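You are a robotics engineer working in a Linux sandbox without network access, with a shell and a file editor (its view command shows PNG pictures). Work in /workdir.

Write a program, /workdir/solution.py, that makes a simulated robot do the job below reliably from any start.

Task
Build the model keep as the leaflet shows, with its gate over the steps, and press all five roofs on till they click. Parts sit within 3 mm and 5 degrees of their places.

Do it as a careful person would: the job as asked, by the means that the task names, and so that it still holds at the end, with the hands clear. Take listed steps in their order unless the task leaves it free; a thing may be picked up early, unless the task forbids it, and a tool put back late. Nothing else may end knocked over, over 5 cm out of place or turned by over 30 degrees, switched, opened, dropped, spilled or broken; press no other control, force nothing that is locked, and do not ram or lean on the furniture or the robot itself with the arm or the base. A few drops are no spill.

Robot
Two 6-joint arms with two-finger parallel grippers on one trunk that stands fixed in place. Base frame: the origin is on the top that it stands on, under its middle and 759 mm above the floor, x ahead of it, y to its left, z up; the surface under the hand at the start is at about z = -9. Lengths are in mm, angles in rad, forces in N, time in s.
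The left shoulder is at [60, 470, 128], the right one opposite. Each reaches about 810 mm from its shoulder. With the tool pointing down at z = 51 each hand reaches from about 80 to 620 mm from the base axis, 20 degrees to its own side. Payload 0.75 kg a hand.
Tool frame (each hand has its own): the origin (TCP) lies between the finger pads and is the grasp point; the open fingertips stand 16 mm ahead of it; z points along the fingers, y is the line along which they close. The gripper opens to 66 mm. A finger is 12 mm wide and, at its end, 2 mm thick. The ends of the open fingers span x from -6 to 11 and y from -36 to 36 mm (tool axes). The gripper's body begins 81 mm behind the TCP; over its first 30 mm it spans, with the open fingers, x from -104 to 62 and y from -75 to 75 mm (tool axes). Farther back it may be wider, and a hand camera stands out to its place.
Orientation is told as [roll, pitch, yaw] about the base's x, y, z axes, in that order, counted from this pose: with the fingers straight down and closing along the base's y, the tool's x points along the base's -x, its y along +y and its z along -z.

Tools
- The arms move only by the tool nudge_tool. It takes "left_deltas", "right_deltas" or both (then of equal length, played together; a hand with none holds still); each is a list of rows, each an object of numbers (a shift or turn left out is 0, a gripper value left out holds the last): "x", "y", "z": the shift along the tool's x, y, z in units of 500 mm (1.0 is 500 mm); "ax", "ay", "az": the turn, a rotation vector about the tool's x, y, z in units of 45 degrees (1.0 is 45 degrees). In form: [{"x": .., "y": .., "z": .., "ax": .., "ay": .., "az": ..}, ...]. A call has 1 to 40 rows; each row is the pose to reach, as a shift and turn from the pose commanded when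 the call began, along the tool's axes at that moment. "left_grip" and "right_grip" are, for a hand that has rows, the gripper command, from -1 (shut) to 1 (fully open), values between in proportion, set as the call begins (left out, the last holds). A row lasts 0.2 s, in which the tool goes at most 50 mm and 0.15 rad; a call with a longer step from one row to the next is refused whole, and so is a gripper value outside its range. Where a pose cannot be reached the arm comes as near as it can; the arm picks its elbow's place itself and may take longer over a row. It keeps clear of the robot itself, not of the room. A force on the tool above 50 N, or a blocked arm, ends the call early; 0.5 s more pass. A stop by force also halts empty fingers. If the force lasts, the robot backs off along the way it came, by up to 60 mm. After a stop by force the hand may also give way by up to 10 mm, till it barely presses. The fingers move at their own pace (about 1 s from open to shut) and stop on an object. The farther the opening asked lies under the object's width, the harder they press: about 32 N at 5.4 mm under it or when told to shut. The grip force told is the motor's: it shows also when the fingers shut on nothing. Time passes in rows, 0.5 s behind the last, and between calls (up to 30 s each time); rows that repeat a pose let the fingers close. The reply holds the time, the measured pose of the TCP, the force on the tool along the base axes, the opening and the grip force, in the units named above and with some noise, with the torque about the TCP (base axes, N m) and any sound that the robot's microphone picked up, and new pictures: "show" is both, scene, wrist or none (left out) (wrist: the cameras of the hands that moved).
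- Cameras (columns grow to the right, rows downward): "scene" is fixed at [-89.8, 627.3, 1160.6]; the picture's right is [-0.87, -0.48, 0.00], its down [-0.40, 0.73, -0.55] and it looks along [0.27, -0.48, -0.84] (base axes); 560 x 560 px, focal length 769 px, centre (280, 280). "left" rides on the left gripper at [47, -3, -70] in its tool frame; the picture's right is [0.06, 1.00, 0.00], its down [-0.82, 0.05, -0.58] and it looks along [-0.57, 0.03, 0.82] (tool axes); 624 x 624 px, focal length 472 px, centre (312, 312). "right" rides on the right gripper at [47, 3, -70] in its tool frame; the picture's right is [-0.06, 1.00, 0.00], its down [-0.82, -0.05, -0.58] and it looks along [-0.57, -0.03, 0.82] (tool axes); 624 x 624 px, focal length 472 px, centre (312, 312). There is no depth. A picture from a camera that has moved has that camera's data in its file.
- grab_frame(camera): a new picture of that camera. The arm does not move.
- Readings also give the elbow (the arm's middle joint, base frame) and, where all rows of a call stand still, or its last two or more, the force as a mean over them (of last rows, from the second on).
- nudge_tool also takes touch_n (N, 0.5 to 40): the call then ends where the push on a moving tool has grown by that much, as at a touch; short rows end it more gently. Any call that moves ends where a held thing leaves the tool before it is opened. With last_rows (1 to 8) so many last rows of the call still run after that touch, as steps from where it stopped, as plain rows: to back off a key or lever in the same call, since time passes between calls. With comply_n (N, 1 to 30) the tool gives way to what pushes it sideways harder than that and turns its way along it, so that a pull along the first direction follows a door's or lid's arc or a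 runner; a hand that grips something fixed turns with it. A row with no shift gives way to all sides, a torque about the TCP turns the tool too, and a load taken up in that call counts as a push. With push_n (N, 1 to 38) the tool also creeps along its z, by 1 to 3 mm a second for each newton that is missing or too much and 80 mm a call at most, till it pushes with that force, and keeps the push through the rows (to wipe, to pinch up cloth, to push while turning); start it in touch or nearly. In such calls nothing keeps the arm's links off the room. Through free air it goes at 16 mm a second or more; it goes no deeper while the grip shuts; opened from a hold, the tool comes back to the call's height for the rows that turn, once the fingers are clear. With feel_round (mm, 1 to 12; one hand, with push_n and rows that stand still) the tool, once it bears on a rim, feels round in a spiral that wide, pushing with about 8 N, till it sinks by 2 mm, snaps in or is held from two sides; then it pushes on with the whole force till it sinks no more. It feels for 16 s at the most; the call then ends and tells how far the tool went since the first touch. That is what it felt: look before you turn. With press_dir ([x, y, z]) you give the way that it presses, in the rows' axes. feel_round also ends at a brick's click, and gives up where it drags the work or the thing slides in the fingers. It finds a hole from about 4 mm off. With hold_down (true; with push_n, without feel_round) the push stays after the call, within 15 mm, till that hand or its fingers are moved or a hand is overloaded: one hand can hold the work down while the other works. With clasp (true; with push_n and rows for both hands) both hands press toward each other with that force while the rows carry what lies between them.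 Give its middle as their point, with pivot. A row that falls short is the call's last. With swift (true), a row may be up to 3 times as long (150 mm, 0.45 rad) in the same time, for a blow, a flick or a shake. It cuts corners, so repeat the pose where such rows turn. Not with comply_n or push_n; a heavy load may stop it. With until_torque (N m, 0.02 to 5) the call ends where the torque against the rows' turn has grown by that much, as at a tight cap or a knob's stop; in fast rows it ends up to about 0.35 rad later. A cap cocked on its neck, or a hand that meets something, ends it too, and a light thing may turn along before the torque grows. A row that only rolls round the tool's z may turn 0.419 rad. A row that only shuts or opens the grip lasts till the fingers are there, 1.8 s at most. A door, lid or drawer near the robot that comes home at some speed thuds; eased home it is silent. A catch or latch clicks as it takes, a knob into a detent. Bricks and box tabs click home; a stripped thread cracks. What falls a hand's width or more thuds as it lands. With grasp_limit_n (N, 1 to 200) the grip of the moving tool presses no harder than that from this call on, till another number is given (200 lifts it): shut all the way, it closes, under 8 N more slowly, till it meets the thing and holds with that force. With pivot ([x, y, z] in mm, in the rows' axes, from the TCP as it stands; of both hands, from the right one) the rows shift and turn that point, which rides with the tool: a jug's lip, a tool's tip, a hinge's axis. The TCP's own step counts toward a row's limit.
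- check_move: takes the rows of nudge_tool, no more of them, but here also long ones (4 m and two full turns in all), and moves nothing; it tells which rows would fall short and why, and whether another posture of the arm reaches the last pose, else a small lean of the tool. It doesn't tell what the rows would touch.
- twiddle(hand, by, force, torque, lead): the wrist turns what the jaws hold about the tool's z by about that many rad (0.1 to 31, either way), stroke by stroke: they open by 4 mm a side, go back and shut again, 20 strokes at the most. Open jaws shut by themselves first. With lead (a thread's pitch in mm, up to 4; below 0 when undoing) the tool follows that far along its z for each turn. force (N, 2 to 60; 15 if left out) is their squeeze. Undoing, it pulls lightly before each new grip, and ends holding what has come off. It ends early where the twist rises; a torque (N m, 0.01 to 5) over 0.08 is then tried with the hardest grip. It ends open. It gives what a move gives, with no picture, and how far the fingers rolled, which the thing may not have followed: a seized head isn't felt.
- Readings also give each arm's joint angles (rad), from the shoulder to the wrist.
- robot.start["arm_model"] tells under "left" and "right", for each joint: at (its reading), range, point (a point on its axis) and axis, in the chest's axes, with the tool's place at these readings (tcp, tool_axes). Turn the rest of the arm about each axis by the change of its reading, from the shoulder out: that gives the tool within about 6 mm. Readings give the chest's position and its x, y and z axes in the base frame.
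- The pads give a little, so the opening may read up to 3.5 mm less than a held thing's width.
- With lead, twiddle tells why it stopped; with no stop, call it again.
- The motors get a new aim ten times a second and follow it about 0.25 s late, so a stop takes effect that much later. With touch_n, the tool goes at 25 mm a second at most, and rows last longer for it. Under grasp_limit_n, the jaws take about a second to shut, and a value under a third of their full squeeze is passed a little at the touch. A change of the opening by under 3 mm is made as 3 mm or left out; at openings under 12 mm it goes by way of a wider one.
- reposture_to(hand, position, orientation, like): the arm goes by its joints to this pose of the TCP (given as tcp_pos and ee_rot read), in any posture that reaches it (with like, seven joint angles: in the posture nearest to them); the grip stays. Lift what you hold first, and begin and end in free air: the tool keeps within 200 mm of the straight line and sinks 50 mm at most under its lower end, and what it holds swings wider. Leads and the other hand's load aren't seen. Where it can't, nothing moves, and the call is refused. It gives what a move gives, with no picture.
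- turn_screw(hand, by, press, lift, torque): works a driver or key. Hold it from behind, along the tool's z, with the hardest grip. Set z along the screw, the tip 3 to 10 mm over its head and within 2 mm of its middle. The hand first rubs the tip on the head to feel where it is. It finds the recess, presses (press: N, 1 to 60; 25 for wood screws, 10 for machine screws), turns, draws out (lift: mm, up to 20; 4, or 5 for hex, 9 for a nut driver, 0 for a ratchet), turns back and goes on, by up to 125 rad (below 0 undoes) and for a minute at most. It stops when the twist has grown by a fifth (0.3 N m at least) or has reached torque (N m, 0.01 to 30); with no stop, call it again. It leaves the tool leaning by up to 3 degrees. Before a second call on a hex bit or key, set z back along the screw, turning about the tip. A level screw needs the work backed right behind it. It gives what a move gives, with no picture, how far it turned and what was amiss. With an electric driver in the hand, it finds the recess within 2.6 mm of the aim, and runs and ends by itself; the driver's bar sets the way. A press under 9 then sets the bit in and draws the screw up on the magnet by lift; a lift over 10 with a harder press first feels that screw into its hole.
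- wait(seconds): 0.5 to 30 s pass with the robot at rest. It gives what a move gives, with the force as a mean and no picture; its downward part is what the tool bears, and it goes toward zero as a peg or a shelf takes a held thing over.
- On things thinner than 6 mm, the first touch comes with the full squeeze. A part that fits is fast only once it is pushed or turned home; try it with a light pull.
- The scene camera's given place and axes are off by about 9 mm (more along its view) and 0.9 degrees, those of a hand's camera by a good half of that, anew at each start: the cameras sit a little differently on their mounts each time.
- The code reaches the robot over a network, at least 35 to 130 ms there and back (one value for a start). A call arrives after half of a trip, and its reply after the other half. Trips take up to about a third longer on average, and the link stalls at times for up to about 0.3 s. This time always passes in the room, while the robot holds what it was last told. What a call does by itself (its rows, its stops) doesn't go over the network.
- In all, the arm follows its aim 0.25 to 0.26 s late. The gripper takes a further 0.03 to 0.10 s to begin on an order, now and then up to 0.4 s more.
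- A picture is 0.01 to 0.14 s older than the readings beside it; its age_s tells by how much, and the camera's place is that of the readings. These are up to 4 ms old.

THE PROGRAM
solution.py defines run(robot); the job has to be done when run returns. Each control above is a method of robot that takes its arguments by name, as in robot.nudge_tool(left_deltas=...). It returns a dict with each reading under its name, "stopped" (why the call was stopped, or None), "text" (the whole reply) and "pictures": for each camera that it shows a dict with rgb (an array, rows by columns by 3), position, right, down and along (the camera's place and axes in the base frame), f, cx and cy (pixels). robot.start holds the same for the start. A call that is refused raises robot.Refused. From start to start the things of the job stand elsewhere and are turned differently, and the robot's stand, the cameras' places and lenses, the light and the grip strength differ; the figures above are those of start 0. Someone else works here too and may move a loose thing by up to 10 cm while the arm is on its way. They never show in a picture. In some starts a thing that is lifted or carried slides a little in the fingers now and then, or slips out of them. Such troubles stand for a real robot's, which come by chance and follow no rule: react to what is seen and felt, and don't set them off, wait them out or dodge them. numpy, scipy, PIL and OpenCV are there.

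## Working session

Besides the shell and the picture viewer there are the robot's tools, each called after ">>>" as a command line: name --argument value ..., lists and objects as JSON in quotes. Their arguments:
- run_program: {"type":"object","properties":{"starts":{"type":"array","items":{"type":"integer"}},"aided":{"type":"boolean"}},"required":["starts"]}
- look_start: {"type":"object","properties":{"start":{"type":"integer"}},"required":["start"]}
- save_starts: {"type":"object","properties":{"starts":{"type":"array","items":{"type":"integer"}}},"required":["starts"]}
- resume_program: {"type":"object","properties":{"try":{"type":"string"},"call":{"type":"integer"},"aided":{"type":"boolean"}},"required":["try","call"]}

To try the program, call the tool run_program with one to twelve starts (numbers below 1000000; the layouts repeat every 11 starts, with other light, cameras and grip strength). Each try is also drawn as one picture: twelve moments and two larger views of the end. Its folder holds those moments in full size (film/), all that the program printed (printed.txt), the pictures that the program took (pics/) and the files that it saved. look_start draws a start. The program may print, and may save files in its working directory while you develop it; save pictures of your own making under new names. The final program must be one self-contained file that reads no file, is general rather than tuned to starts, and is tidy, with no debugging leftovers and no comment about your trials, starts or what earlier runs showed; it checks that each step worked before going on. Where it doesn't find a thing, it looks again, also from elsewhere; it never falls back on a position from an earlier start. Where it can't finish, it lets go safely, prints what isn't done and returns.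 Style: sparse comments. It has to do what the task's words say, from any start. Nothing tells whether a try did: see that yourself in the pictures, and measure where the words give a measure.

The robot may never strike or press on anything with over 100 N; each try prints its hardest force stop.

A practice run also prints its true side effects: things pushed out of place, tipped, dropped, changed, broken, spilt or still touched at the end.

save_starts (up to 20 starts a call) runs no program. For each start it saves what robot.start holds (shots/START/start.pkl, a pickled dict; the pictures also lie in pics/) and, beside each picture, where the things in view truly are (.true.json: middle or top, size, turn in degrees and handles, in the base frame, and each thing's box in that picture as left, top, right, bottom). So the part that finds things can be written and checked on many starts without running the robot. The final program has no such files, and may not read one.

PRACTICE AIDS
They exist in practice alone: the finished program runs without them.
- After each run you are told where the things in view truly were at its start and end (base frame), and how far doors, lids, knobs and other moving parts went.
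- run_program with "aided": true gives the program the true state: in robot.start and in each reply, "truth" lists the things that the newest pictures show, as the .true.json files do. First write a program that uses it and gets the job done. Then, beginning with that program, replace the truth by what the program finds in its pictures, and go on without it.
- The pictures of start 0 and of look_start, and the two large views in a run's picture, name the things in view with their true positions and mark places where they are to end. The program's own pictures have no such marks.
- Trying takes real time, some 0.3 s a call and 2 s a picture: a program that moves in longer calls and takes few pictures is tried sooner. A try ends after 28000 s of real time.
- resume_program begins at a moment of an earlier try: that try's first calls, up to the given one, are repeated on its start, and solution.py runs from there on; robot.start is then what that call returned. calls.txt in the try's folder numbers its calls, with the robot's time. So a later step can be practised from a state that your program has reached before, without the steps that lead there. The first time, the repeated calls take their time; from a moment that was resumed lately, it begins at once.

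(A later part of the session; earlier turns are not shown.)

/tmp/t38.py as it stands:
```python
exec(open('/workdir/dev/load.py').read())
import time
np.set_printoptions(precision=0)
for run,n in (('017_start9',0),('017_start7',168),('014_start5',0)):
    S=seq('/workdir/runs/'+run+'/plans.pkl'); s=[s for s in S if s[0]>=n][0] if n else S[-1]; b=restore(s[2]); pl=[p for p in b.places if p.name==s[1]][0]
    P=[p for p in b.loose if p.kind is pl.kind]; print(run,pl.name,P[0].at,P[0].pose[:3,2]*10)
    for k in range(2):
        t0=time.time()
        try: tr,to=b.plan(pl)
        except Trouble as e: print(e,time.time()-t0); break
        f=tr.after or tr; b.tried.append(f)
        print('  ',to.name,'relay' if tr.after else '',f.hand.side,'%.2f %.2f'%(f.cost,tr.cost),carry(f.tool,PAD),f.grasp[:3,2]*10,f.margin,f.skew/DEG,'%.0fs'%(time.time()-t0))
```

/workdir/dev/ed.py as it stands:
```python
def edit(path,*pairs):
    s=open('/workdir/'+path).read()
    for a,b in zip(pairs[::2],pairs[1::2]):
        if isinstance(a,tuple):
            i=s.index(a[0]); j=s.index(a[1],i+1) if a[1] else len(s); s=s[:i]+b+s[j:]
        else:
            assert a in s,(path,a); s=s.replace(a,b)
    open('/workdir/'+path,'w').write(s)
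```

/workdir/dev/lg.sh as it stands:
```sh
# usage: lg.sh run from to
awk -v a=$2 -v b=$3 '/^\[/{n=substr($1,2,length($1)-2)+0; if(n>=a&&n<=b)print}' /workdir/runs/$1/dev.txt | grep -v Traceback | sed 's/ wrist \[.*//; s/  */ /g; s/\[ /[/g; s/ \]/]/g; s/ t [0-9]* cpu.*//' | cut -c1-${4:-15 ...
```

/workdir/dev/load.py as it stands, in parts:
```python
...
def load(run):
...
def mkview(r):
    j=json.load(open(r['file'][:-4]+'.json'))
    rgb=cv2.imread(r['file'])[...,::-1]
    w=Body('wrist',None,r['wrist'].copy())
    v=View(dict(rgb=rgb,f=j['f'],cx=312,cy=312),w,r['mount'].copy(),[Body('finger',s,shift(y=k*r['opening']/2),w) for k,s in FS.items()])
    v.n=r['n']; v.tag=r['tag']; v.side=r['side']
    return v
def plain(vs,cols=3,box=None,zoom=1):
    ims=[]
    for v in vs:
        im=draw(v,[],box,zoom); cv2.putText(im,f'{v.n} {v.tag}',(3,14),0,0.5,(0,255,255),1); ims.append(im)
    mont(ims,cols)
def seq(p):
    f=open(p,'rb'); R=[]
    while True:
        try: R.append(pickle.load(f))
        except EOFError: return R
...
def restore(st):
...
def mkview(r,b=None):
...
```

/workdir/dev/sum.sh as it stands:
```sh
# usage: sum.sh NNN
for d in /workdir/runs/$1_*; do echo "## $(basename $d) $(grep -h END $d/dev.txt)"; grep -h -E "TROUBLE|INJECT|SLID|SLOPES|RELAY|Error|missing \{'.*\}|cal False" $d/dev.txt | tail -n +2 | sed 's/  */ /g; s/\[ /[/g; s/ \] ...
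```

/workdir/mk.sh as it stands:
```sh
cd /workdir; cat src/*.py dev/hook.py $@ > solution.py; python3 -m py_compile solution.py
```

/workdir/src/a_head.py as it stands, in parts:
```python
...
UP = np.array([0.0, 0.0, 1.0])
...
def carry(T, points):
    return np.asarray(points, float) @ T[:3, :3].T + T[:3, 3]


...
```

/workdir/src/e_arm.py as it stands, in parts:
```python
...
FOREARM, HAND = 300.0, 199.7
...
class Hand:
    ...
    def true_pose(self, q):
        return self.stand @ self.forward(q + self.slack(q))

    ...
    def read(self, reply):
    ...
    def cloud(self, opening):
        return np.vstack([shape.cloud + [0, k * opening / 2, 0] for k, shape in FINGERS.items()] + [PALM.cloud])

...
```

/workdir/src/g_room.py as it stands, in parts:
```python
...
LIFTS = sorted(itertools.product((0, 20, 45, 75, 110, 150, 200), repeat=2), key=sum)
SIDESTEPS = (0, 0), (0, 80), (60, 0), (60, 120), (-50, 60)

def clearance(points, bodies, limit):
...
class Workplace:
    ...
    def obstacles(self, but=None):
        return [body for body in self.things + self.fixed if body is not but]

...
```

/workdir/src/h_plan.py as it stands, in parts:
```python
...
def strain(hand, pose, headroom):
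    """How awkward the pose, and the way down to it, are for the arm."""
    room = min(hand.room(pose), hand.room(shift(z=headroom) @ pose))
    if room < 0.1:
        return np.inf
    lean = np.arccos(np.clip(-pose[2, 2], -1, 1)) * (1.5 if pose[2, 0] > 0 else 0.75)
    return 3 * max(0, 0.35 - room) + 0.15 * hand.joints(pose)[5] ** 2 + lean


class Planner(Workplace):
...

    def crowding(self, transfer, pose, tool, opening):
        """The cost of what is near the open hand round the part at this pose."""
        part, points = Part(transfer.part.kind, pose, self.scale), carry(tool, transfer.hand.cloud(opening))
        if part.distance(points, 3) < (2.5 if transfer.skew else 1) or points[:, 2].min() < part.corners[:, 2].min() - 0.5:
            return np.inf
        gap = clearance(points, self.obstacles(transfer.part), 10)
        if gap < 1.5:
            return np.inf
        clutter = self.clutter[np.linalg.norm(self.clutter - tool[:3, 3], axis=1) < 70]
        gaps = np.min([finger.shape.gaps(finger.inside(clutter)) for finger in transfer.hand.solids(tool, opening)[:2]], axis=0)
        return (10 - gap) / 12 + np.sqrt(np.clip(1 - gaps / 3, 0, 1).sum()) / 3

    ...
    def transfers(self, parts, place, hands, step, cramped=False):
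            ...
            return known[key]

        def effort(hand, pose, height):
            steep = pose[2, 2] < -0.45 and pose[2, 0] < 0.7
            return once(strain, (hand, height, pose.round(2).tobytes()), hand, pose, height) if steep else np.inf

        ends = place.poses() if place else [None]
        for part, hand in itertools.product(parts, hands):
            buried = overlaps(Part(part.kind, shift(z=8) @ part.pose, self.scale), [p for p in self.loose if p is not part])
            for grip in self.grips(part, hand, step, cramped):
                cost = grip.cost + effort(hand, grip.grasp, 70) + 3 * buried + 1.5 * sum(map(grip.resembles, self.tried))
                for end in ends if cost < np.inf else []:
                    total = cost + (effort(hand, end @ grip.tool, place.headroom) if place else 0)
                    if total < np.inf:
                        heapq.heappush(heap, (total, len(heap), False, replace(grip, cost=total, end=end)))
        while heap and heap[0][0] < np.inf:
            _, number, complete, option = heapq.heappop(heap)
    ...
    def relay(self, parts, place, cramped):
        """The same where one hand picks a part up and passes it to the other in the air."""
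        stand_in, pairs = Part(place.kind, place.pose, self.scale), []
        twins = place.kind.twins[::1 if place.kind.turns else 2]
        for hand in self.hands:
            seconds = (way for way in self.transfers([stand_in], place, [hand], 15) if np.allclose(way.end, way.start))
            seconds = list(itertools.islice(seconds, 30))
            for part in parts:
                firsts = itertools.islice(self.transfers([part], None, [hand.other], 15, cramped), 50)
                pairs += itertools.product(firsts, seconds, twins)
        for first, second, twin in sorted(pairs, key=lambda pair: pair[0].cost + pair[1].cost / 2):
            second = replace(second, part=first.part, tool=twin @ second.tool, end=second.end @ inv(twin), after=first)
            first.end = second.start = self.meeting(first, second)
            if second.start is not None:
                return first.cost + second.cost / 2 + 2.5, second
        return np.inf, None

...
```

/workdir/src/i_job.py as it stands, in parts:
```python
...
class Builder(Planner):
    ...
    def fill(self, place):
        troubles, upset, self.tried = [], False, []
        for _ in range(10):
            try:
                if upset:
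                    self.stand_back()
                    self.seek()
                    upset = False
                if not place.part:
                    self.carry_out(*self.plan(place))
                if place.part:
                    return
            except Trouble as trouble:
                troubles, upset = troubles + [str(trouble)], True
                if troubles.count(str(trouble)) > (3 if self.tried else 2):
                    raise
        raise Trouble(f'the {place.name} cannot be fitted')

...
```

```bash
cd /workdir && cat > /tmp/e5.py <<'EOF'
exec(open('/workdir/dev/ed.py').read())
edit('src/g_room.py',"(60, 0), (60, 120)","(70, 0), (100, 80)")
edit('src/h_plan.py',
'''    if room < 0.1:
        return np.inf
''','''    wrist = carry(pose, -HAND * UP)
    if room < 0.1 or max(wrist[0], wrist[1] * hand.sign) < 110:  # or the forearm would graze the trunk
        return np.inf
''',
'''    def crowding(''','''    def neighbours(self, part):
        """The other loose parts; none for a stand-in that only shows where a part will be."""
        return [other for other in self.loose if other is not part and part in self.loose]

    def crowding(''',
"self.obstacles(transfer.part), 10)","[self.base] + self.built + self.fixed + self.neighbours(transfer.part), 10)",
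"[p for p in self.loose if p is not part])","self.neighbours(part))")
edit('src/i_job.py',"> (3 if self.tried else 2):","> (3 if self.tried else 1):")
EOF
python3 /tmp/e5.py; python3 /tmp/t46.py | head -3; python3 /tmp/t38.py; sh mk.sh
```

```text
right None 2.5s [25, -31]
left [array([318.,  89., 136.]), array([290., 410., 215.])] 1.3s [25, 25]
right [array([ 290., -410.,  215.])] 0.0s [25, 25]
017_start9 right battlement [205. 326.  -2.] [ 0. -0. 10.]
   right battlement relay right 1.39 4.34 [ 0. 33. 10.] [  0.  -0. -10.] 13 0.0 10s
   right battlement relay right 1.67 4.34 [ 0. 17. 10.] [ 2.  5. -9.] 15.617993877991495 -6.0 12s
017_start7 front left tower [342. 120.  19.] [10. -2. -0.]
   front left tower  left 5.31 5.31 [ 0.  0. 75.] [-6. -3. -7.] 24.344640137963143 -26.0 6s
   front left tower relay left 2.63 0.42 [ 0.  0. 20.] [ 4. -1. -9.] 18.344640137963143 26.0 9s
014_start5 back right roof [ 211. -431.   -1.] [-0. -0. 10.]
   back right roof  right 2.60 2.60 [0. 0. 5.] [ -1.  -1. -10.] 13 0.0 1s
   back right roof  right 2.81 2.81 [0. 0. 5.] [ -1.  -1. -10.] 13 0.0 1s
```

```bash
cd /workdir && sed -i 's|return first.cost + second.cost / 2 + 2.5, second|return first.cost + second.cost + 1.5, second|' src/h_plan.py && sh mk.sh && grep -c INJECT solution.py
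```

```text
0
```

>>> run_program --starts '[22,23,24,25,26,27,28,29,30,31,32]'

```text
start 22: the program ran to its end; ended at 1131 s after 607 calls; force stops 0; side effects: none; picture: runs/018_start22/film.png
truly, at the start (base frame, mm): keep base middle [278.0, -55.0, 1.0], turned -98.0 degrees; corner tower middle [467.0, 325.0, 47.0], turned -93.0 degrees; corner tower middle [464.0, 262.0, 47.0], turned -93.0 degrees; corner tower middle [461.0, 200.0, 47.0], turned -93.0 degrees; corner tower middle [458.0, 138.0, 47.0], turned -93.0 degrees; gate wall middle [359.0, 297.0, 23.0], turned -93.0 degrees; battlement middle [311.0, 299.0, 6.0], turned -93.0 degrees; window wall middle [353.0, 176.0, 23.0], turned -93.0 degrees; battlement middle [305.0, 178.0, 6.0], turned -93.0 degrees; window wall middle [406.0, 295.0, 23.0], turned -93.0 degrees; battlement middle [266.0, 301.0, 6.0], turned -93.0 degrees; window wall middle [400.0, 174.0, 23.0], turned -93.0 degrees; battlement middle [260.0, 181.0, 6.0], turned -93.0 degrees; plank deck middle [369.0, -282.0, 5.0], turned -95.0 degrees; beacon tower middle [399.0, -411.0, 32.0], turned -95.0 degrees; model flag middle [264.0, -412.0, 27.0], turned -95.0 degrees
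truly, at the end (base frame, mm): keep base middle [279.0, -56.0, 1.0], turned -99.0 degrees; corner tower middle [337.0, -124.0, 50.0], turned -99.0 degrees; corner tower middle [239.0, 10.0, 50.0], turned 171.0 degrees; corner tower middle [354.0, -8.0, 50.0], turned -99.0 degrees; corner tower middle [221.0, -106.0, 50.0], turned -99.0 degrees; gate wall middle [229.0, -48.0, 39.0], turned -99.0 degrees; battlement middle [296.0, 1.0, 82.0], turned -9.0 degrees; battlement middle [346.0, -66.0, 82.0], turned -99.0 degrees; window wall middle [297.0, 1.0, 39.0], turned -9.0 degrees; battlement middle [230.0, -48.0, 82.0], turned -99.0 degrees; battlement middle [279.0, -115.0, 82.0], turned 171.0 degrees; plank deck middle [288.0, -56.0, 76.0], turned -99.0 degrees; beacon tower middle [288.0, -56.0, 111.0], turned -9.0 degrees; model flag middle [286.0, -70.0, 187.0], turned -98.0 degrees; small roof middle [221.0, -106.0, 113.0], turned -120.0 degrees; small roof middle [239.0, 10.0, 113.0], turned -74.0 degrees
The keep is built.
built 20

start 23: the program did not end by itself; ended at 108 s after 52 calls; force stops 0; side effects: none; picture: runs/018_start23/film.png
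truly, at the start (base frame, mm): keep base middle [259.0, -54.0, 4.0], turned -88.0 degrees; corner tower middle [473.0, 330.0, 54.0], turned -93.0 degrees; corner tower middle [470.0, 262.0, 54.0], turned -93.0 degrees; corner tower middle [466.0, 194.0, 54.0], turned -93.0 degrees; corner tower middle [462.0, 126.0, 54.0], turned -93.0 degrees; gate wall middle [355.0, 300.0, 27.0], turned -93.0 degrees; battlement middle [304.0, 303.0, 9.0], turned -93.0 degrees; window wall middle [348.0, 169.0, 27.0], turned -93.0 degrees; battlement middle [296.0, 172.0, 9.0], turned -93.0 degrees; window wall middle [406.0, 297.0, 27.0], turned -93.0 degrees; battlement middle [254.0, 306.0, 9.0], turned -93.0 degrees; window wall middle [399.0, 166.0, 27.0], turned -93.0 degrees; battlement middle [247.0, 174.0, 9.0], turned -93.0 degrees; plank deck middle [388.0, -289.0, 8.0], turned -93.0 degrees; beacon tower middle [427.0, -428.0, 38.0], turned -93.0 degrees; model flag middle [280.0, -435.0, 32.0], turned -93.0 degrees
truly, at the end (base frame, mm): keep base middle [259.0, -54.0, 4.0], turned -88.0 degrees; corner tower middle [473.0, 330.0, 54.0], turned -93.0 degrees; corner tower middle [470.0, 262.0, 54.0], turned -93.0 degrees; corner tower middle [466.0, 194.0, 54.0], turned -93.0 degrees; corner tower middle [462.0, 126.0, 54.0], turned -93.0 degrees; gate wall middle [355.0, 300.0, 27.0], turned -93.0 degrees; battlement middle [304.0, 303.0, 9.0], turned -93.0 degrees; window wall middle [348.0, 169.0, 27.0], turned -93.0 degrees; battlement middle [296.0, 172.0, 9.0], turned -93.0 degrees; window wall middle [406.0, 297.0, 27.0], turned -93.0 degrees; battlement middle [254.0, 306.0, 9.0], turned -93.0 degrees; window wall middle [399.0, 166.0, 27.0], turned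 -93.0 degrees; battlement middle [247.0, 174.0, 9.0], turned -93.0 degrees; plank deck middle [388.0, -289.0, 8.0], turned -93.0 degrees; beacon tower middle [427.0, -428.0, 38.0], turned -93.0 degrees; model flag middle [280.0, -435.0, 32.0], turned -93.0 degrees

start 24: the program ran to its end; ended at 1143 s after 598 calls; force stops 0; side effects: none; picture: runs/018_start24/film.png
truly, at the start (base frame, mm): keep base middle [303.0, -37.0, 2.0], turned -91.0 degrees; corner tower middle [477.0, 324.0, 53.0], turned -103.0 degrees; corner tower middle [461.0, 256.0, 53.0], turned -103.0 degrees; corner tower middle [445.0, 189.0, 53.0], turned -103.0 degrees; corner tower middle [429.0, 121.0, 53.0], turned -103.0 degrees; gate wall middle [353.0, 316.0, 26.0], turned -103.0 degrees; window wall middle [322.0, 185.0, 26.0], turned -103.0 degrees; battlement middle [271.0, 197.0, 7.0], turned -103.0 degrees; window wall middle [404.0, 304.0, 26.0], turned -103.0 degrees; battlement middle [253.0, 340.0, 7.0], turned -103.0 degrees; window wall middle [373.0, 173.0, 26.0], turned -103.0 degrees; battlement middle [222.0, 209.0, 7.0], turned -103.0 degrees; plank deck middle [380.0, -262.0, 6.0], turned -84.0 degrees; model flag middle [295.0, -427.0, 31.0], turned -84.0 degrees; small roof middle [209.0, -223.0, 15.0], turned -84.0 degrees; small roof middle [216.0, -294.0, 15.0], turned -84.0 degrees
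truly, at the end (base frame, mm): keep base middle [304.0, -38.0, 2.0], turned -91.0 degrees; corner tower middle [377.0, -105.0, 56.0], turned -91.0 degrees; corner tower middle [250.0, 29.0, 56.0], turned 179.0 degrees; corner tower middle [380.0, 25.0, 56.0], turned -91.0 degrees; corner tower middle [247.0, -102.0, 56.0], turned -92.0 degrees; gate wall middle [248.0, -37.0, 44.0], turned -92.0 degrees; battlement middle [315.0, 27.0, 92.0], turned -2.0 degrees; battlement middle [379.0, -41.0, 92.0], turned -91.0 degrees; window wall middle [315.0, 27.0, 44.0], turned -1.0 degrees; battlement middle [249.0, -38.0, 92.0], turned -91.0 degrees; battlement middle [312.0, -104.0, 92.0], turned 178.0 degrees; plank deck middle [314.0, -38.0, 85.0], turned -91.0 degrees; beacon tower middle [314.0, -38.0, 124.0], turned -2.0 degrees; model flag middle [313.0, -54.0, 209.0], turned -92.0 degrees; small roof middle [380.0, 25.0, 126.0], turned -116.0 degrees; small roof middle [250.0, 29.0, 126.0], turned -40.0 degrees
The keep is built.
built 20

start 25: the program ran to its end; ended at 1137 s after 619 calls; force stops 0; side effects: none; picture: runs/018_start25/film.png
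truly, at the start (base frame, mm): keep base middle [302.0, -9.0, 6.0], turned -60.0 degrees; corner tower middle [389.0, 394.0, 52.0], turned -81.0 degrees; corner tower middle [399.0, 333.0, 52.0], turned -81.0 degrees; corner tower middle [409.0, 272.0, 52.0], turned -81.0 degrees; corner tower middle [419.0, 211.0, 52.0], turned -81.0 degrees; gate wall middle [290.0, 345.0, 28.0], turned -81.0 degrees; battlement middle [244.0, 337.0, 11.0], turned -81.0 degrees; window wall middle [309.0, 226.0, 28.0], turned -81.0 degrees; battlement middle [263.0, 219.0, 11.0], turned -81.0 degrees; window wall middle [336.0, 352.0, 28.0], turned -81.0 degrees; battlement middle [200.0, 330.0, 11.0], turned -81.0 degrees; window wall middle [355.0, 234.0, 28.0], turned -81.0 degrees; battlement middle [219.0, 212.0, 11.0], turned -81.0 degrees; plank deck middle [395.0, -224.0, 10.0], turned -77.0 degrees; beacon tower middle [463.0, -336.0, 37.0], turned -77.0 degrees; model flag middle [337.0, -378.0, 32.0], turned -77.0 degrees
truly, at the end (base frame, mm): keep base middle [302.0, -9.0, 6.0], turned -61.0 degrees; corner tower middle [331.0, 75.0, 55.0], turned -60.0 degrees; corner tower middle [230.0, 17.0, 55.0], turned -151.0 degrees; corner tower middle [288.0, -84.0, 55.0], turned -60.0 degrees; corner tower middle [389.0, -26.0, 55.0], turned -61.0 degrees; gate wall middle [259.0, -34.0, 43.0], turned -61.0 degrees; battlement middle [259.0, -33.0, 86.0], turned -60.0 degrees; window wall middle [361.0, 24.0, 43.0], turned -61.0 degrees; battlement middle [281.0, 46.0, 86.0], turned -150.0 degrees; window wall middle [281.0, 46.0, 43.0], turned -151.0 degrees; battlement middle [360.0, 24.0, 86.0], turned -61.0 degrees; battlement middle [338.0, -55.0, 86.0],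 turned -151.0 degrees; plank deck middle [310.0, -4.0, 80.0], turned -60.0 degrees; beacon tower middle [311.0, -4.0, 115.0], turned -60.0 degrees; model flag middle [318.0, -16.0, 190.0], turned -60.0 degrees; small roof middle [331.0, 75.0, 116.0], turned -124.0 degrees
The keep is built.
built 20

start 26: the program ran to its end; ended at 1183 s after 605 calls; force stops 0; side effects: none; picture: runs/018_start26/film.png
truly, at the start (base frame, mm): keep base middle [262.0, -30.0, 9.0], turned -80.0 degrees; corner tower middle [436.0, 362.0, 59.0], turned -88.0 degrees; corner tower middle [438.0, 295.0, 59.0], turned -88.0 degrees; corner tower middle [441.0, 228.0, 59.0], turned -88.0 degrees; corner tower middle [443.0, 160.0, 59.0], turned -88.0 degrees; gate wall middle [322.0, 322.0, 32.0], turned -88.0 degrees; battlement middle [271.0, 320.0, 14.0], turned -88.0 degrees; window wall middle [327.0, 191.0, 32.0], turned -88.0 degrees; battlement middle [276.0, 189.0, 14.0], turned -88.0 degrees; window wall middle [373.0, 324.0, 32.0], turned -88.0 degrees; battlement middle [222.0, 318.0, 14.0], turned -88.0 degrees; window wall middle [378.0, 193.0, 32.0], turned -88.0 degrees; battlement middle [227.0, 188.0, 14.0], turned -88.0 degrees; plank deck middle [409.0, -261.0, 13.0], turned -88.0 degrees; beacon tower middle [460.0, -395.0, 42.0], turned -88.0 degrees; small roof middle [245.0, -212.0, 22.0], turned -88.0 degrees
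truly, at the end (base frame, mm): keep base middle [263.0, -31.0, 9.0], turned -80.0 degrees; corner tower middle [199.0, 23.0, 62.0], turned -171.0 degrees; corner tower middle [324.0, 44.0, 62.0], turned -80.0 degrees; corner tower middle [220.0, -102.0, 62.0], turned -80.0 degrees; corner tower middle [345.0, -81.0, 62.0], turned -81.0 degrees; gate wall middle [210.0, -40.0, 50.0], turned -80.0 degrees; battlement middle [283.0, -91.0, 97.0], turned -171.0 degrees; battlement middle [210.0, -40.0, 97.0], turned -80.0 degrees; window wall middle [261.0, 33.0, 50.0], turned 9.0 degrees; battlement middle [335.0, -19.0, 97.0], turned -81.0 degrees; window wall middle [335.0, -19.0, 50.0], turned -81.0 degrees; battlement middle [262.0, 33.0, 97.0], turned 9.0 degrees; plank deck middle [273.0, -29.0, 89.0], turned -81.0 degrees; beacon tower middle [273.0, -29.0, 127.0], turned 9.0 degrees; model flag middle [276.0, -44.0, 210.0], turned -80.0 degrees; small roof middle [324.0, 44.0, 129.0], turned -91.0 degrees
The keep is built.
built 20

start 27: the program ran to its end; ended at 1096 s after 597 calls; force stops 1, the hardest at 52 N; side effects: none; picture: runs/018_start27/film.png
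truly, at the start (base frame, mm): keep base middle [240.0, -32.0, 3.0], turned -100.0 degrees; corner tower middle [435.0, 337.0, 52.0], turned -92.0 degrees; corner tower middle [433.0, 271.0, 52.0], turned -92.0 degrees; corner tower middle [431.0, 204.0, 52.0], turned -92.0 degrees; corner tower middle [430.0, 138.0, 52.0], turned -92.0 degrees; gate wall middle [320.0, 305.0, 26.0], turned -92.0 degrees; battlement middle [270.0, 306.0, 8.0], turned -92.0 degrees; window wall middle [317.0, 176.0, 26.0], turned -92.0 degrees; battlement middle [266.0, 177.0, 8.0], turned -92.0 degrees; window wall middle [370.0, 303.0, 26.0], turned -92.0 degrees; battlement middle [221.0, 307.0, 8.0], turned -92.0 degrees; window wall middle [367.0, 175.0, 26.0], turned -92.0 degrees; battlement middle [218.0, 179.0, 8.0], turned -92.0 degrees; plank deck middle [368.0, -283.0, 7.0], turned -91.0 degrees; beacon tower middle [410.0, -418.0, 36.0], turned -91.0 degrees; model flag middle [267.0, -429.0, 31.0], turned -91.0 degrees
truly, at the end (base frame, mm): keep base middle [240.0, -33.0, 3.0], turned -100.0 degrees; corner tower middle [299.0, -107.0, 55.0], turned -100.0 degrees; corner tower middle [197.0, 38.0, 55.0], turned 170.0 degrees; corner tower middle [320.0, 17.0, 55.0], turned -100.0 degrees; corner tower middle [176.0, -85.0, 55.0], turned -100.0 degrees; gate wall middle [187.0, -24.0, 43.0], turned -99.0 degrees; battlement middle [310.0, -45.0, 90.0], turned -100.0 degrees; battlement middle [238.0, -96.0, 90.0], turned -10.0 degrees; window wall middle [259.0, 28.0, 43.0], turned -10.0 degrees; battlement middle [187.0, -23.0, 90.0], turned -100.0 degrees; window wall middle [238.0, -96.0, 43.0], turned 170.0 degrees; battlement middle [259.0, 28.0, 90.0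], turned -10.0 degrees; plank deck middle [248.0, -33.0, 83.0], turned -100.0 degrees; beacon tower middle [248.0, -33.0, 120.0], turned -10.0 degrees; model flag middle [246.0, -48.0, 202.0], turned -100.0 degrees; small roof middle [320.0, 17.0, 122.0], turned -116.0 degrees
The keep is built.
built 20

start 28: the program ran to its end; ended at 1118 s after 595 calls; force stops 0; side effects: none; picture: runs/018_start28/film.png
truly, at the start (base frame, mm): keep base middle [317.0, -16.0, 1.0], turned -83.0 degrees; corner tower middle [406.0, 349.0, 50.0], turned -87.0 degrees; corner tower middle [410.0, 284.0, 50.0], turned -87.0 degrees; corner tower middle [414.0, 218.0, 50.0], turned -87.0 degrees; corner tower middle [417.0, 152.0, 50.0], turned -87.0 degrees; gate wall middle [296.0, 308.0, 24.0], turned -87.0 degrees; battlement middle [246.0, 306.0, 6.0], turned -87.0 degrees; window wall middle [303.0, 181.0, 24.0], turned -87.0 degrees; battlement middle [253.0, 178.0, 6.0], turned -87.0 degrees; window wall middle [346.0, 311.0, 24.0], turned -87.0 degrees; battlement middle [198.0, 303.0, 6.0], turned -87.0 degrees; window wall middle [353.0, 184.0, 24.0], turned -87.0 degrees; battlement middle [205.0, 176.0, 6.0], turned -87.0 degrees; plank deck middle [392.0, -227.0, 5.0], turned -87.0 degrees; beacon tower middle [445.0, -357.0, 34.0], turned -87.0 degrees; model flag middle [304.0, -379.0, 29.0], turned -87.0 degrees
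truly, at the end (base frame, mm): keep base middle [319.0, -17.0, 1.0], turned -83.0 degrees; corner tower middle [397.0, -69.0, 53.0], turned -82.0 degrees; corner tower middle [258.0, 37.0, 53.0], turned -172.0 degrees; corner tower middle [381.0, 53.0, 53.0], turned -83.0 degrees; corner tower middle [274.0, -86.0, 53.0], turned -83.0 degrees; gate wall middle [266.0, -25.0, 41.0], turned -83.0 degrees; battlement middle [389.0, -8.0, 87.0], turned -82.0 degrees; window wall middle [335.0, -78.0, 41.0], turned -172.0 degrees; battlement middle [266.0, -25.0, 87.0], turned -82.0 degrees; window wall middle [319.0, 45.0, 41.0], turned 8.0 degrees; battlement middle [319.0, 45.0, 87.0], turned 8.0 degrees; battlement middle [336.0, -78.0, 87.0], turned -172.0 degrees; plank deck middle [327.0, -17.0, 80.0], turned -82.0 degrees; beacon tower middle [327.0, -17.0, 117.0], turned 8.0 degrees; model flag middle [330.0, -32.0, 198.0], turned -82.0 degrees; small roof middle [381.0, 53.0, 119.0], turned -109.0 degrees
The keep is built.
built 20

start 29: the program ran to its end; ended at 1134 s after 606 calls; force stops 0; side effects: none; picture: runs/018_start29/film.png
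truly, at the start (base frame, mm): keep base middle [297.0, -16.0, 2.0], turned -85.0 degrees; corner tower middle [431.0, 360.0, 53.0], turned -97.0 degrees; corner tower middle [422.0, 292.0, 53.0], turned -97.0 degrees; corner tower middle [414.0, 223.0, 53.0], turned -97.0 degrees; corner tower middle [405.0, 155.0, 53.0], turned -97.0 degrees; gate wall middle [309.0, 339.0, 26.0], turned -97.0 degrees; battlement middle [257.0, 346.0, 7.0], turned -97.0 degrees; window wall middle [292.0, 206.0, 26.0], turned -97.0 degrees; battlement middle [240.0, 213.0, 7.0], turned -97.0 degrees; window wall middle [361.0, 332.0, 26.0], turned -97.0 degrees; battlement middle [208.0, 352.0, 7.0], turned -97.0 degrees; window wall middle [344.0, 200.0, 26.0], turned -97.0 degrees; battlement middle [190.0, 219.0, 7.0], turned -97.0 degrees; plank deck middle [395.0, -233.0, 6.0], turned -73.0 degrees; beacon tower middle [480.0, -353.0, 37.0], turned -73.0 degrees; model flag middle [342.0, -410.0, 31.0], turned -73.0 degrees
truly, at the end (base frame, mm): keep base middle [297.0, -16.0, 2.0], turned -85.0 degrees; corner tower middle [376.0, -75.0, 57.0], turned -86.0 degrees; corner tower middle [366.0, 54.0, 57.0], turned -175.0 degrees; corner tower middle [247.0, -86.0, 57.0], turned -85.0 degrees; corner tower middle [236.0, 44.0, 57.0], turned -175.0 degrees; gate wall middle [242.0, -21.0, 44.0], turned -85.0 degrees; battlement middle [302.0, 49.0, 92.0], turned 5.0 degrees; window wall middle [312.0, -81.0, 44.0], turned -176.0 degrees; battlement middle [371.0, -10.0, 92.0], turned -85.0 degrees; window wall middle [301.0, 49.0, 44.0], turned 5.0 degrees; battlement middle [242.0, -22.0, 92.0], turned -85.0 degrees; battlement middle [312.0, -81.0, 92.0], turned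 -176.0 degrees; plank deck middle [307.0, -15.0, 85.0], turned -85.0 degrees; beacon tower middle [307.0, -15.0, 123.0], turned 4.0 degrees; model flag middle [309.0, -31.0, 208.0], turned -84.0 degrees; small roof middle [366.0, 54.0, 126.0], turned -98.0 degrees
The keep is built.
built 20

start 30: the program ran to its end; ended at 1781 s after 748 calls; force stops 0; side effects: none; picture: runs/018_start30/film.png
truly, at the start (base frame, mm): keep base middle [308.0, -17.0, 2.0], turned -74.0 degrees; corner tower middle [422.0, 345.0, 48.0], turned -88.0 degrees; corner tower middle [423.0, 283.0, 48.0], turned -88.0 degrees; corner tower middle [425.0, 220.0, 48.0], turned -88.0 degrees; corner tower middle [427.0, 157.0, 48.0], turned -88.0 degrees; gate wall middle [315.0, 309.0, 24.0], turned -88.0 degrees; battlement middle [268.0, 307.0, 7.0], turned -88.0 degrees; window wall middle [319.0, 187.0, 24.0], turned -88.0 degrees; battlement middle [272.0, 186.0, 7.0], turned -88.0 degrees; window wall middle [363.0, 310.0, 24.0], turned -88.0 degrees; battlement middle [222.0, 306.0, 7.0], turned -88.0 degrees; window wall middle [366.0, 189.0, 24.0], turned -88.0 degrees; battlement middle [226.0, 185.0, 7.0], turned -88.0 degrees; plank deck middle [354.0, -241.0, 6.0], turned -84.0 degrees; beacon tower middle [410.0, -362.0, 33.0], turned -84.0 degrees; model flag middle [277.0, -390.0, 28.0], turned -84.0 degrees
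truly, at the end (base frame, mm): keep base middle [308.0, -17.0, 2.0], turned -74.0 degrees; corner tower middle [243.0, 26.0, 51.0], turned -164.0 degrees; corner tower middle [356.0, 58.0, 51.0], turned -74.0 degrees; corner tower middle [276.0, -87.0, 51.0], turned -74.0 degrees; corner tower middle [389.0, -55.0, 51.0], turned -74.0 degrees; gate wall middle [259.0, -30.0, 40.0], turned -74.0 degrees; battlement middle [300.0, 42.0, 84.0], turned 16.0 degrees; window wall middle [333.0, -71.0, 40.0], turned -164.0 degrees; battlement middle [259.0, -31.0, 84.0], turned -74.0 degrees; window wall middle [300.0, 42.0, 40.0], turned 16.0 degrees; battlement middle [372.0, 2.0, 84.0], turned -74.0 degrees; window wall middle [373.0, 2.0, 40.0], turned -74.0 degrees; battlement middle [332.0, -71.0, 84.0], turned -164.0 degrees; plank deck middle [316.0, -14.0, 77.0], turned -74.0 degrees; beacon tower middle [316.0, -14.0, 112.0], turned 16.0 degrees; model flag middle [320.0, -28.0, 189.0], turned -75.0 degrees
The keep is built.
built 20

start 31: the program did not end by itself; ended at 108 s after 52 calls; force stops 0; side effects: none; picture: runs/018_start31/film.png
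truly, at the start (base frame, mm): keep base middle [326.0, -7.0, 2.0], turned -81.0 degrees; corner tower middle [396.0, 374.0, 48.0], turned -86.0 degrees; corner tower middle [401.0, 313.0, 48.0], turned -86.0 degrees; corner tower middle [406.0, 252.0, 48.0], turned -86.0 degrees; corner tower middle [410.0, 190.0, 48.0], turned -86.0 degrees; gate wall middle [293.0, 334.0, 24.0], turned -86.0 degrees; battlement middle [247.0, 330.0, 7.0], turned -86.0 degrees; window wall middle [303.0, 215.0, 24.0], turned -86.0 degrees; battlement middle [256.0, 211.0, 7.0], turned -86.0 degrees; window wall middle [340.0, 337.0, 24.0], turned -86.0 degrees; battlement middle [202.0, 327.0, 7.0], turned -86.0 degrees; window wall middle [349.0, 218.0, 24.0], turned -86.0 degrees; battlement middle [211.0, 208.0, 7.0], turned -86.0 degrees; plank deck middle [420.0, -251.0, 6.0], turned -85.0 degrees; beacon tower middle [471.0, -371.0, 33.0], turned -85.0 degrees; model flag middle [340.0, -396.0, 28.0], turned -85.0 degrees
truly, at the end (base frame, mm): keep base middle [326.0, -7.0, 2.0], turned -81.0 degrees; corner tower middle [396.0, 374.0, 48.0], turned -86.0 degrees; corner tower middle [401.0, 313.0, 48.0], turned -86.0 degrees; corner tower middle [406.0, 252.0, 48.0], turned -86.0 degrees; corner tower middle [410.0, 190.0, 48.0], turned -86.0 degrees; gate wall middle [293.0, 334.0, 24.0], turned -86.0 degrees; battlement middle [247.0, 330.0, 7.0], turned -86.0 degrees; window wall middle [303.0, 215.0, 24.0], turned -86.0 degrees; battlement middle [256.0, 211.0, 7.0], turned -86.0 degrees; window wall middle [340.0, 337.0, 24.0], turned -86.0 degrees; battlement middle [202.0, 327.0, 7.0], turned -86.0 degrees; window wall middle [349.0, 218.0, 24.0], turned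 -86.0 degrees; battlement middle [211.0, 208.0, 7.0], turned -86.0 degrees; plank deck middle [420.0, -251.0, 6.0], turned -85.0 degrees; beacon tower middle [471.0, -371.0, 33.0], turned -85.0 degrees; model flag middle [340.0, -396.0, 28.0], turned -85.0 degrees

start 32: the program ran to its end; ended at 1194 s after 653 calls; force stops 1, the hardest at 50 N; side effects: none; picture: runs/018_start32/film.png
truly, at the start (base frame, mm): keep base middle [277.0, -27.0, 3.0], turned -88.0 degrees; corner tower middle [440.0, 341.0, 53.0], turned -91.0 degrees; corner tower middle [438.0, 274.0, 53.0], turned -91.0 degrees; corner tower middle [437.0, 207.0, 53.0], turned -91.0 degrees; corner tower middle [436.0, 139.0, 53.0], turned -91.0 degrees; gate wall middle [324.0, 308.0, 27.0], turned -91.0 degrees; battlement middle [273.0, 308.0, 9.0], turned -91.0 degrees; window wall middle [321.0, 177.0, 27.0], turned -91.0 degrees; battlement middle [270.0, 178.0, 9.0], turned -91.0 degrees; window wall middle [375.0, 307.0, 27.0], turned -91.0 degrees; battlement middle [224.0, 309.0, 9.0], turned -91.0 degrees; window wall middle [372.0, 176.0, 27.0], turned -91.0 degrees; battlement middle [222.0, 179.0, 9.0], turned -91.0 degrees; plank deck middle [378.0, -280.0, 8.0], turned -91.0 degrees; beacon tower middle [421.0, -416.0, 37.0], turned -91.0 degrees; model flag middle [276.0, -428.0, 32.0], turned -91.0 degrees
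truly, at the end (base frame, mm): keep base middle [277.0, -28.0, 3.0], turned -88.0 degrees; corner tower middle [221.0, 33.0, 56.0], turned -178.0 degrees; corner tower middle [347.0, 38.0, 56.0], turned -88.0 degrees; corner tower middle [226.0, -93.0, 56.0], turned -88.0 degrees; gate wall middle [224.0, -30.0, 44.0], turned -88.0 degrees; battlement middle [224.0, -31.0, 91.0], turned -87.0 degrees; battlement middle [350.0, -25.0, 91.0], turned -88.0 degrees; window wall middle [284.0, 36.0, 44.0], turned 2.0 degrees; battlement middle [285.0, 35.0, 91.0], turned 2.0 degrees; battlement middle [290.0, -91.0, 91.0], turned -178.0 degrees; plank deck middle [288.0, -27.0, 84.0], turned -88.0 degrees; beacon tower middle [288.0, -28.0, 122.0], turned 2.0 degrees; model flag middle [289.0, -43.0, 204.0], turned -88.0 degrees; small roof middle [347.0, 38.0, 124.0], turned -118.0 degrees; small roof middle [226.0, -93.0, 124.0], turned -59.0 degrees; small roof middle [221.0, 33.0, 124.0], turned -59.0 degrees
The keep is built.
built 20
```

```bash
cd /workdir; for s in 23 31; do echo "## $s"; cat runs/018_start$s/printed.txt | tail -5; tail -4 runs/018_start$s/dev.txt | cut -c1-200; tail -2 runs/018_start$s/calls.txt; ls runs/018_start$s; done; sh dev/sum.sh 018 110; grep -h -A1 STOP runs/018_*/dev.txt | cut -c1-220; free -m; cat /sys/fs/cgroup/memory.max /sys/fs/cgroup/memory.peak /sys/fs/cgroup/memory.events 2>/dev/null
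```

```text
## 23
[40] cal True [2.3 1.5 2.2 1.2 0.9 1.3 0.9 2.  2.3 0.8 1.  1.9 0.7 1.2 2.4 1.6 2.2 1.7] [274.3 -55.6  15.8] 1.8 1.0857
[40] SCAN [319.3 229.4  15.8] 200
[52]   fit <genexpr> base 1094 match 0.42 like 0.42 base [0. 0. 0. 0. 0. 0.]
[52]   fit <genexpr> base 1092 match 0.89 like 0.89 base [ 0.   0.  -0.  -0.9  2.3  0. ]
51 107.7 s nudge_tool
52 107.8 s grab_frame
calls.txt
dev.txt
film
film.png
moves.pkl
pics
printed.txt
solution.py
views.pkl
## 31
[40] cal True [0.9 1.4 1.5 1.5 1.9 2.4 1.3 3.6 2.3 1.2 0.9 1.9 1.4 1.9 1.3 1.8 2. ] [338.2  -6.4  12.5] 9.3 0.9823
[40] SCAN [383.2 278.6  12.5] 200
[52]   fit <genexpr> base 912 match 0.95 like 0.95 base [0. 0. 0. 0. 0. 0.]
[52]   fit <genexpr> base 914 match 0.97 like 0.97 base [0.  0.  0.1 0.7 0.2 0. ]
51 108.0 s nudge_tool
52 108.1 s grab_frame
calls.txt
dev.txt
film
film.png
moves.pkl
pics
printed.txt
solution.py
views.pkl
## 018_start22 [607] END built 20 t 2096 cpu 192
[416] TROUBLE take the small roof is not where it was
## 018_start23 
## 018_start24 [598] END built 20 t 2040 cpu 188
[341] TROUBLE take the battlement is not where it was
## 018_start25 [619] END built 20 t 1991 cpu 186
[119] TROUBLE travel stopped in row 4 (left hand): the held thing left the tool
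[320] TROUBLE measure_held the plank deck is not to be seen in the hand
[536] SLID small roof [3.6 0.3 -0. -0.2 -0.2 -0.8] L0.87
## 018_start26 [605] END built 20 t 2074 cpu 208
[100] SLID corner tower [-0.2 0.1 0.1 -0.1 -0.4 -5.2] L0.85
[312] TROUBLE take the battlement is not where it was
[452] SLID beacon tower [-0.2 -0. -0.2 -0.7 -0.2 -3.5] L0.74
## 018_start27 [597] END built 20 t 1955 cpu 171
[511] TROUBLE take stopped in row 1 (right hand): the force on the tool passed its limit at 52 N (the readings
## 018_start28 [595] END built 20 t 2048 cpu 206
[325] TROUBLE take the battlement is not where it was
## 018_start29 [606] END built 20 t 2056 cpu 175
[242] SLID window wall [0.4 -0.5 0.3 0.3 -0.2 -6.3] L0.84
[268] SLID gate wall [-0. 0.3 -0.2 -0.4 0.5 -6.] L0.89
[409] TROUBLE seat the battlement does not go in
[438] SLID beacon tower [0.2 -1. 0.1 -0.9 0.3 -5.5] L0.86
## 018_start30 [748] END built 20 t 2898 cpu 659
[207] TROUBLE seat the window wall does not go in
[213] SLID window wall [-13.4 -0.4 0.1 0.4 -7.1 1.2] L0.81
[572] RELAY left [0. 0. 22.] [-0. -90. -0. 14. 0. 18.7] meet [13. -41.4 58.5 338.7 109.8 209.3]
[575] TROUBLE take the flag is not where it was
[591] missing {'flag': 1} clutter 9448 cpu 241
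[604] missing {'flag': 1} clutter 10410 cpu 289
[617] missing {'flag': 1} clutter 11465 cpu 334
[630] missing {'flag': 1} clutter 14479 cpu 384
[643] missing {'flag': 1} clutter 14507 cpu 428
[656] missing {'flag': 1} clutter 16387 cpu 469
[669] missing {'flag': 1} clutter 16400 cpu 507
[682] missing {'flag': 1} clutter 16480 cpu 546
[695] missing {'flag': 1} clutter 16997 cpu 589
[708] missing {'flag': 1} clutter 18150 cpu 629
## 018_start31 
## 018_start32 [653] END built 20 t 2107 cpu 180
[548] TROUBLE take stopped in row 1 (right hand): the force on the tool passed its limit at 50 N (the readings
[578] SLID small roof [2.6 3.8 -0.8 -0.6 0.1 1.2] L0.80
[638] SLID flag [-3. 0.2 -0.3 -0.2 -4.7 -0.1] L0.91
[119]   STOP time 257.2 {'left': (array([398.3, 329.2, 102.4]), [402.9, 306.2, 129.4], 'corner tower')}
[119]   TEXT stopped in row 4 (left hand): the held thing left the tool; the commanded pose is now the measured one
--
[511]   STOP time 962.6 {'right': (array([ 213.9, -430.2,   19.8]), [208.9, -430.5, 20.5], None)}
[511]   TEXT stops so far: 1, the hardest at 52 N
--
[548]   STOP time 1027.2 {'right': (array([ 212.3, -431.1,   20.1]), [217.5, -432.4, 20.1], None)}
[548]   TEXT stops so far: 1, the hardest at 50 N
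               total        used        free      shared  buff/cache   available
Mem:            3984         328        3464          13         424        3656
Swap:              0           0           0
```

```bash
cd /workdir && dmesg 2>/dev/null | grep -i -E "kill|oom" | tail -3 | cut -c1-200; sh dev/lg.sh 018_start27 503 522 200 | grep -v "fit look"; sh dev/lg.sh 018_start32 540 560 200| grep -v "fit look"; cat > /tmp/t47.py <<'EOF'
exec(open('/workdir/dev/load.py').read())
np.set_printoptions(precision=1)
vs=[]
for run,n in (('018_start27',511),('018_start32',548)):
    M=seq(f'runs/{run}/moves.pkl'); R=load('runs/'+run); r=[r for r in R if r['n']<n][-1]; b=restore(r['state']); h=b.right; vs.append(mkview(r))
    for m in M:
        if n-5<m['n']<n+16 and m['side']=='right': T=h.true_pose(m['q']); print('   ',m['n'],m['who'][1],T[:3,3],'x',T[:3,0]*10,np.array(m['F']),np.array(m['M']),m['w'],'%.0f'%clearance(carry(T,h.cloud(m['w'])),b.fixed,60))
plain(vs,2,zoom=.7)
EOF
python3 /tmp/t47.py | sed 's/  */ /g'
```

```text
[504] watch [50] [191.1 31.8 197.7] worker yaw 80
[506] fit find_again small roof 111 match 0.95 like 0.95 small roof [-0. 0.2 0. 0.3 0.9 -0.2]
[511] STOP time 962.6 {'right': (array([213.9, -430.2, 19.8]), [208.9, -430.5, 20.5], None)}
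[511] TEXT stops so far: 1, the hardest at 52 N
[511] TEXT stopped in row 1 (right hand): the force on the tool passed its limit at 52 N (the readings are from after the stop); the commanded pose is now the measured one
[511] TROUBLE take stopped in row 1 (right hand): the force on the tool passed its limit at 52 N (the readings are from after the stop); the commanded pose is now the measured one
[512] TEXT stops so far: 1, the hardest at 52 N
[513] TEXT stops so far: 1, the hardest at 52 N
[514] TEXT stops so far: 1, the hardest at 52 N
[515] TEXT stops so far: 1, the hardest at 52 N
[516] TEXT stops so far: 1, the hardest at 52 N
[516] reset right [0.1 0.1 -0. 0.2 -0.2 -0.1]
[517] TEXT stops so far: 1, the hardest at 52 N
[518] TEXT stops so far: 1, the hardest at 52 N
[519] TEXT right hand would fall short: row 1 (row 1: the arm would meet the robot's body; short by 52.0 mm and 0.506 rad; no clear posture reaches the last pose from here; it does with the tool turne
[520] TEXT right hand would fall short: row 1 (row 1: the arm would meet the robot's body; short by 47.0 mm and 0.471 rad; no clear posture reaches the last pose from here; it does with the tool turne
[521] TEXT right hand would fall short: row 1 (row 1: the arm would meet the robot's body; short by 57.0 mm and 0.541 rad; no clear posture reaches the last pose from here; it does with the tool turne
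[522] TEXT right hand would fall short: row 1 (row 1: the arm would meet the robot's body; short by 52.0 mm and 0.559 rad; no clear posture reaches the last pose from here; it does with the tool turne
[540] TEXT every row is in reach
[540] == back right roof right small roof [209.4 -430.1 -2.4] cost 2.31 lean -5 pinch [0. 0. 5.4] q [1. 0.5 1.2 -0.1 1.5 -0.6] room 0.65
[542] watch [35] [208.6 18.6 198.6] worker yaw 93
[544] fit find_again small roof 113 match 0.96 like 0.96 small roof [0. 0.2 0. -1. 1. -0.2]
[548] STOP time 1027.2 {'right': (array([212.3, -431.1, 20.1]), [217.5, -432.4, 20.1], None)}
[548] TEXT stops so far: 1, the hardest at 50 N
[548] TEXT stopped in row 1 (right hand): the force on the tool passed its limit at 50 N (the readings are from after the stop); the commanded pose is now the measured one
[548] TROUBLE take stopped in row 1 (right hand): the force on the tool passed its limit at 50 N (the readings are from after the stop); the commanded pose is now the measured one
[549] TEXT stops so far: 1, the hardest at 50 N
[550] TEXT stops so far: 1, the hardest at 50 N
[551] TEXT stops so far: 1, the hardest at 50 N
[552] TEXT stops so far: 1, the hardest at 50 N
[553] TEXT stops so far: 1, the hardest at 50 N
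[553] reset right [0.1 -0.1 0.1 -0.2 -0.3 -0.]
[554] TEXT stops so far: 1, the hardest at 50 N
[555] TEXT stops so far: 1, the hardest at 50 N
[556] TEXT right hand would fall short: row 1 (row 1: the arm would meet the robot's body; short by 4.0 mm and 0.0 rad; no clear posture reaches the last pose from here; it does with the tool turned b
[557] TEXT right hand would fall short: row 1 (row 1: the arm would meet the robot's body; short by 42.0 mm and 0.401 rad; no clear posture reaches the last pose from here; it does with the tool turne
[558] TEXT right hand would fall short: row 1 (row 1: the arm would meet the robot's body; short by 47.0 mm and 0.454 rad; no clear posture reaches the last pose from here; it does with the tool turne
[559] TEXT right hand would fall short: row 1 (row 1: the arm would meet the robot's body; short by 52.0 mm and 0.489 rad; no clear posture reaches the last pose from here; it does with the tool turne
[560] TEXT right hand would fall short: row 1 (row 1: the arm would meet the robot's body; short by 31.0 mm and 0.297 rad; no clear posture reaches the last pose from here; it does with the tool turne
 507 take [ 214.1 -430.2 57.8] x [-10. -0.1 0.9] [-3. 0.2 -1.3] [-0. 0. -0.1] 54.9 34
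 508 step [ 213.9 -430.6 20.1] x [-10. 0. 0.9] [-5.4 -1.1 30. ] [-0.9 0.2 -0.1] 55.1 13
 509 step [ 213.8 -430.3 19.8] x [-10. 0.1 0.9] [-8.7 -2. 38.2] [-1.1 0.3 -0.3] 55.5 13
 510 step [ 213.8 -430.3 19.8] x [-10. 0.1 0.9] [-12. -1. 46.9] [-1.4 0.3 -0.3] 55.5 13
 511 step [ 214.4 -430.5 20.4] x [-10. 0.1 0.9] [-0.9 -0.7 7.4] [-0.2 -0.1 0. ] 54.9 13
 514 compose [ 214.5 -429.8 20.5] x [-10. 0. 0.9] [ 0.2 -0.1 0.2] [ 0.1 -0. 0.1] 65.0 13
 515 compose [ 216.5 -429.2 62. ] x [-10. 0.1 0.8] [-0.2 -0.4 -2.2] [ 0. -0.1 0. ] 65.0 38
 518 travel [ 290.1 -409.7 214.2] x [-9.2 -3.9 0.1] [-3.4 -0.1 -1.7] [ 0. -0.1 -0. ] 65.0 60
 526 travel [ 190.7 -429.5 79.2] x [-10. -0. 0.8] [1.8 0.5 1.5] [-0. 0. 0.1] 65.0 30
 545 take [ 211.6 -430.9 59.6] x [-9.6 2.5 0.9] [-0.4 1.3 2.3] [-0.1 0.1 -0.1] 56.1 31
 546 step [ 211.9 -431.2 20.2] x [-9.6 2.6 0.9] [-8.3 -0.2 31.8] [-0.8 0.5 -0.2] 56.4 8
 547 step [ 212.4 -431.1 20. ] x [-9.6 2.6 0.9] [-10.2 -3. 40.3] [-1.2 0.6 -0.2] 56.4 9
 548 step [ 212.5 -431.3 20.4] x [-9.6 2.6 0.9] [-0.8 -1.3 11.3] [-0.3 0.1 -0. ] 56.1 9
 551 compose [ 212.9 -431. 20.7] x [-9.6 2.6 0.9] [0.5 1.2 4.7] [-0.2 0.1 0. ] 65.7 9
 552 compose [ 214. -430. 61.2] x [-9.6 2.6 0.8] [-0.4 -0.3 -3. ] [ 0. -0.1 0. ] 66.0 31
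 555 travel [ 288.3 -409.7 213.9] x [-9.2 -3.9 0.1] [-2.6 -0.4 -1.4] [ 0. -0. -0.1] 66.0 60
```

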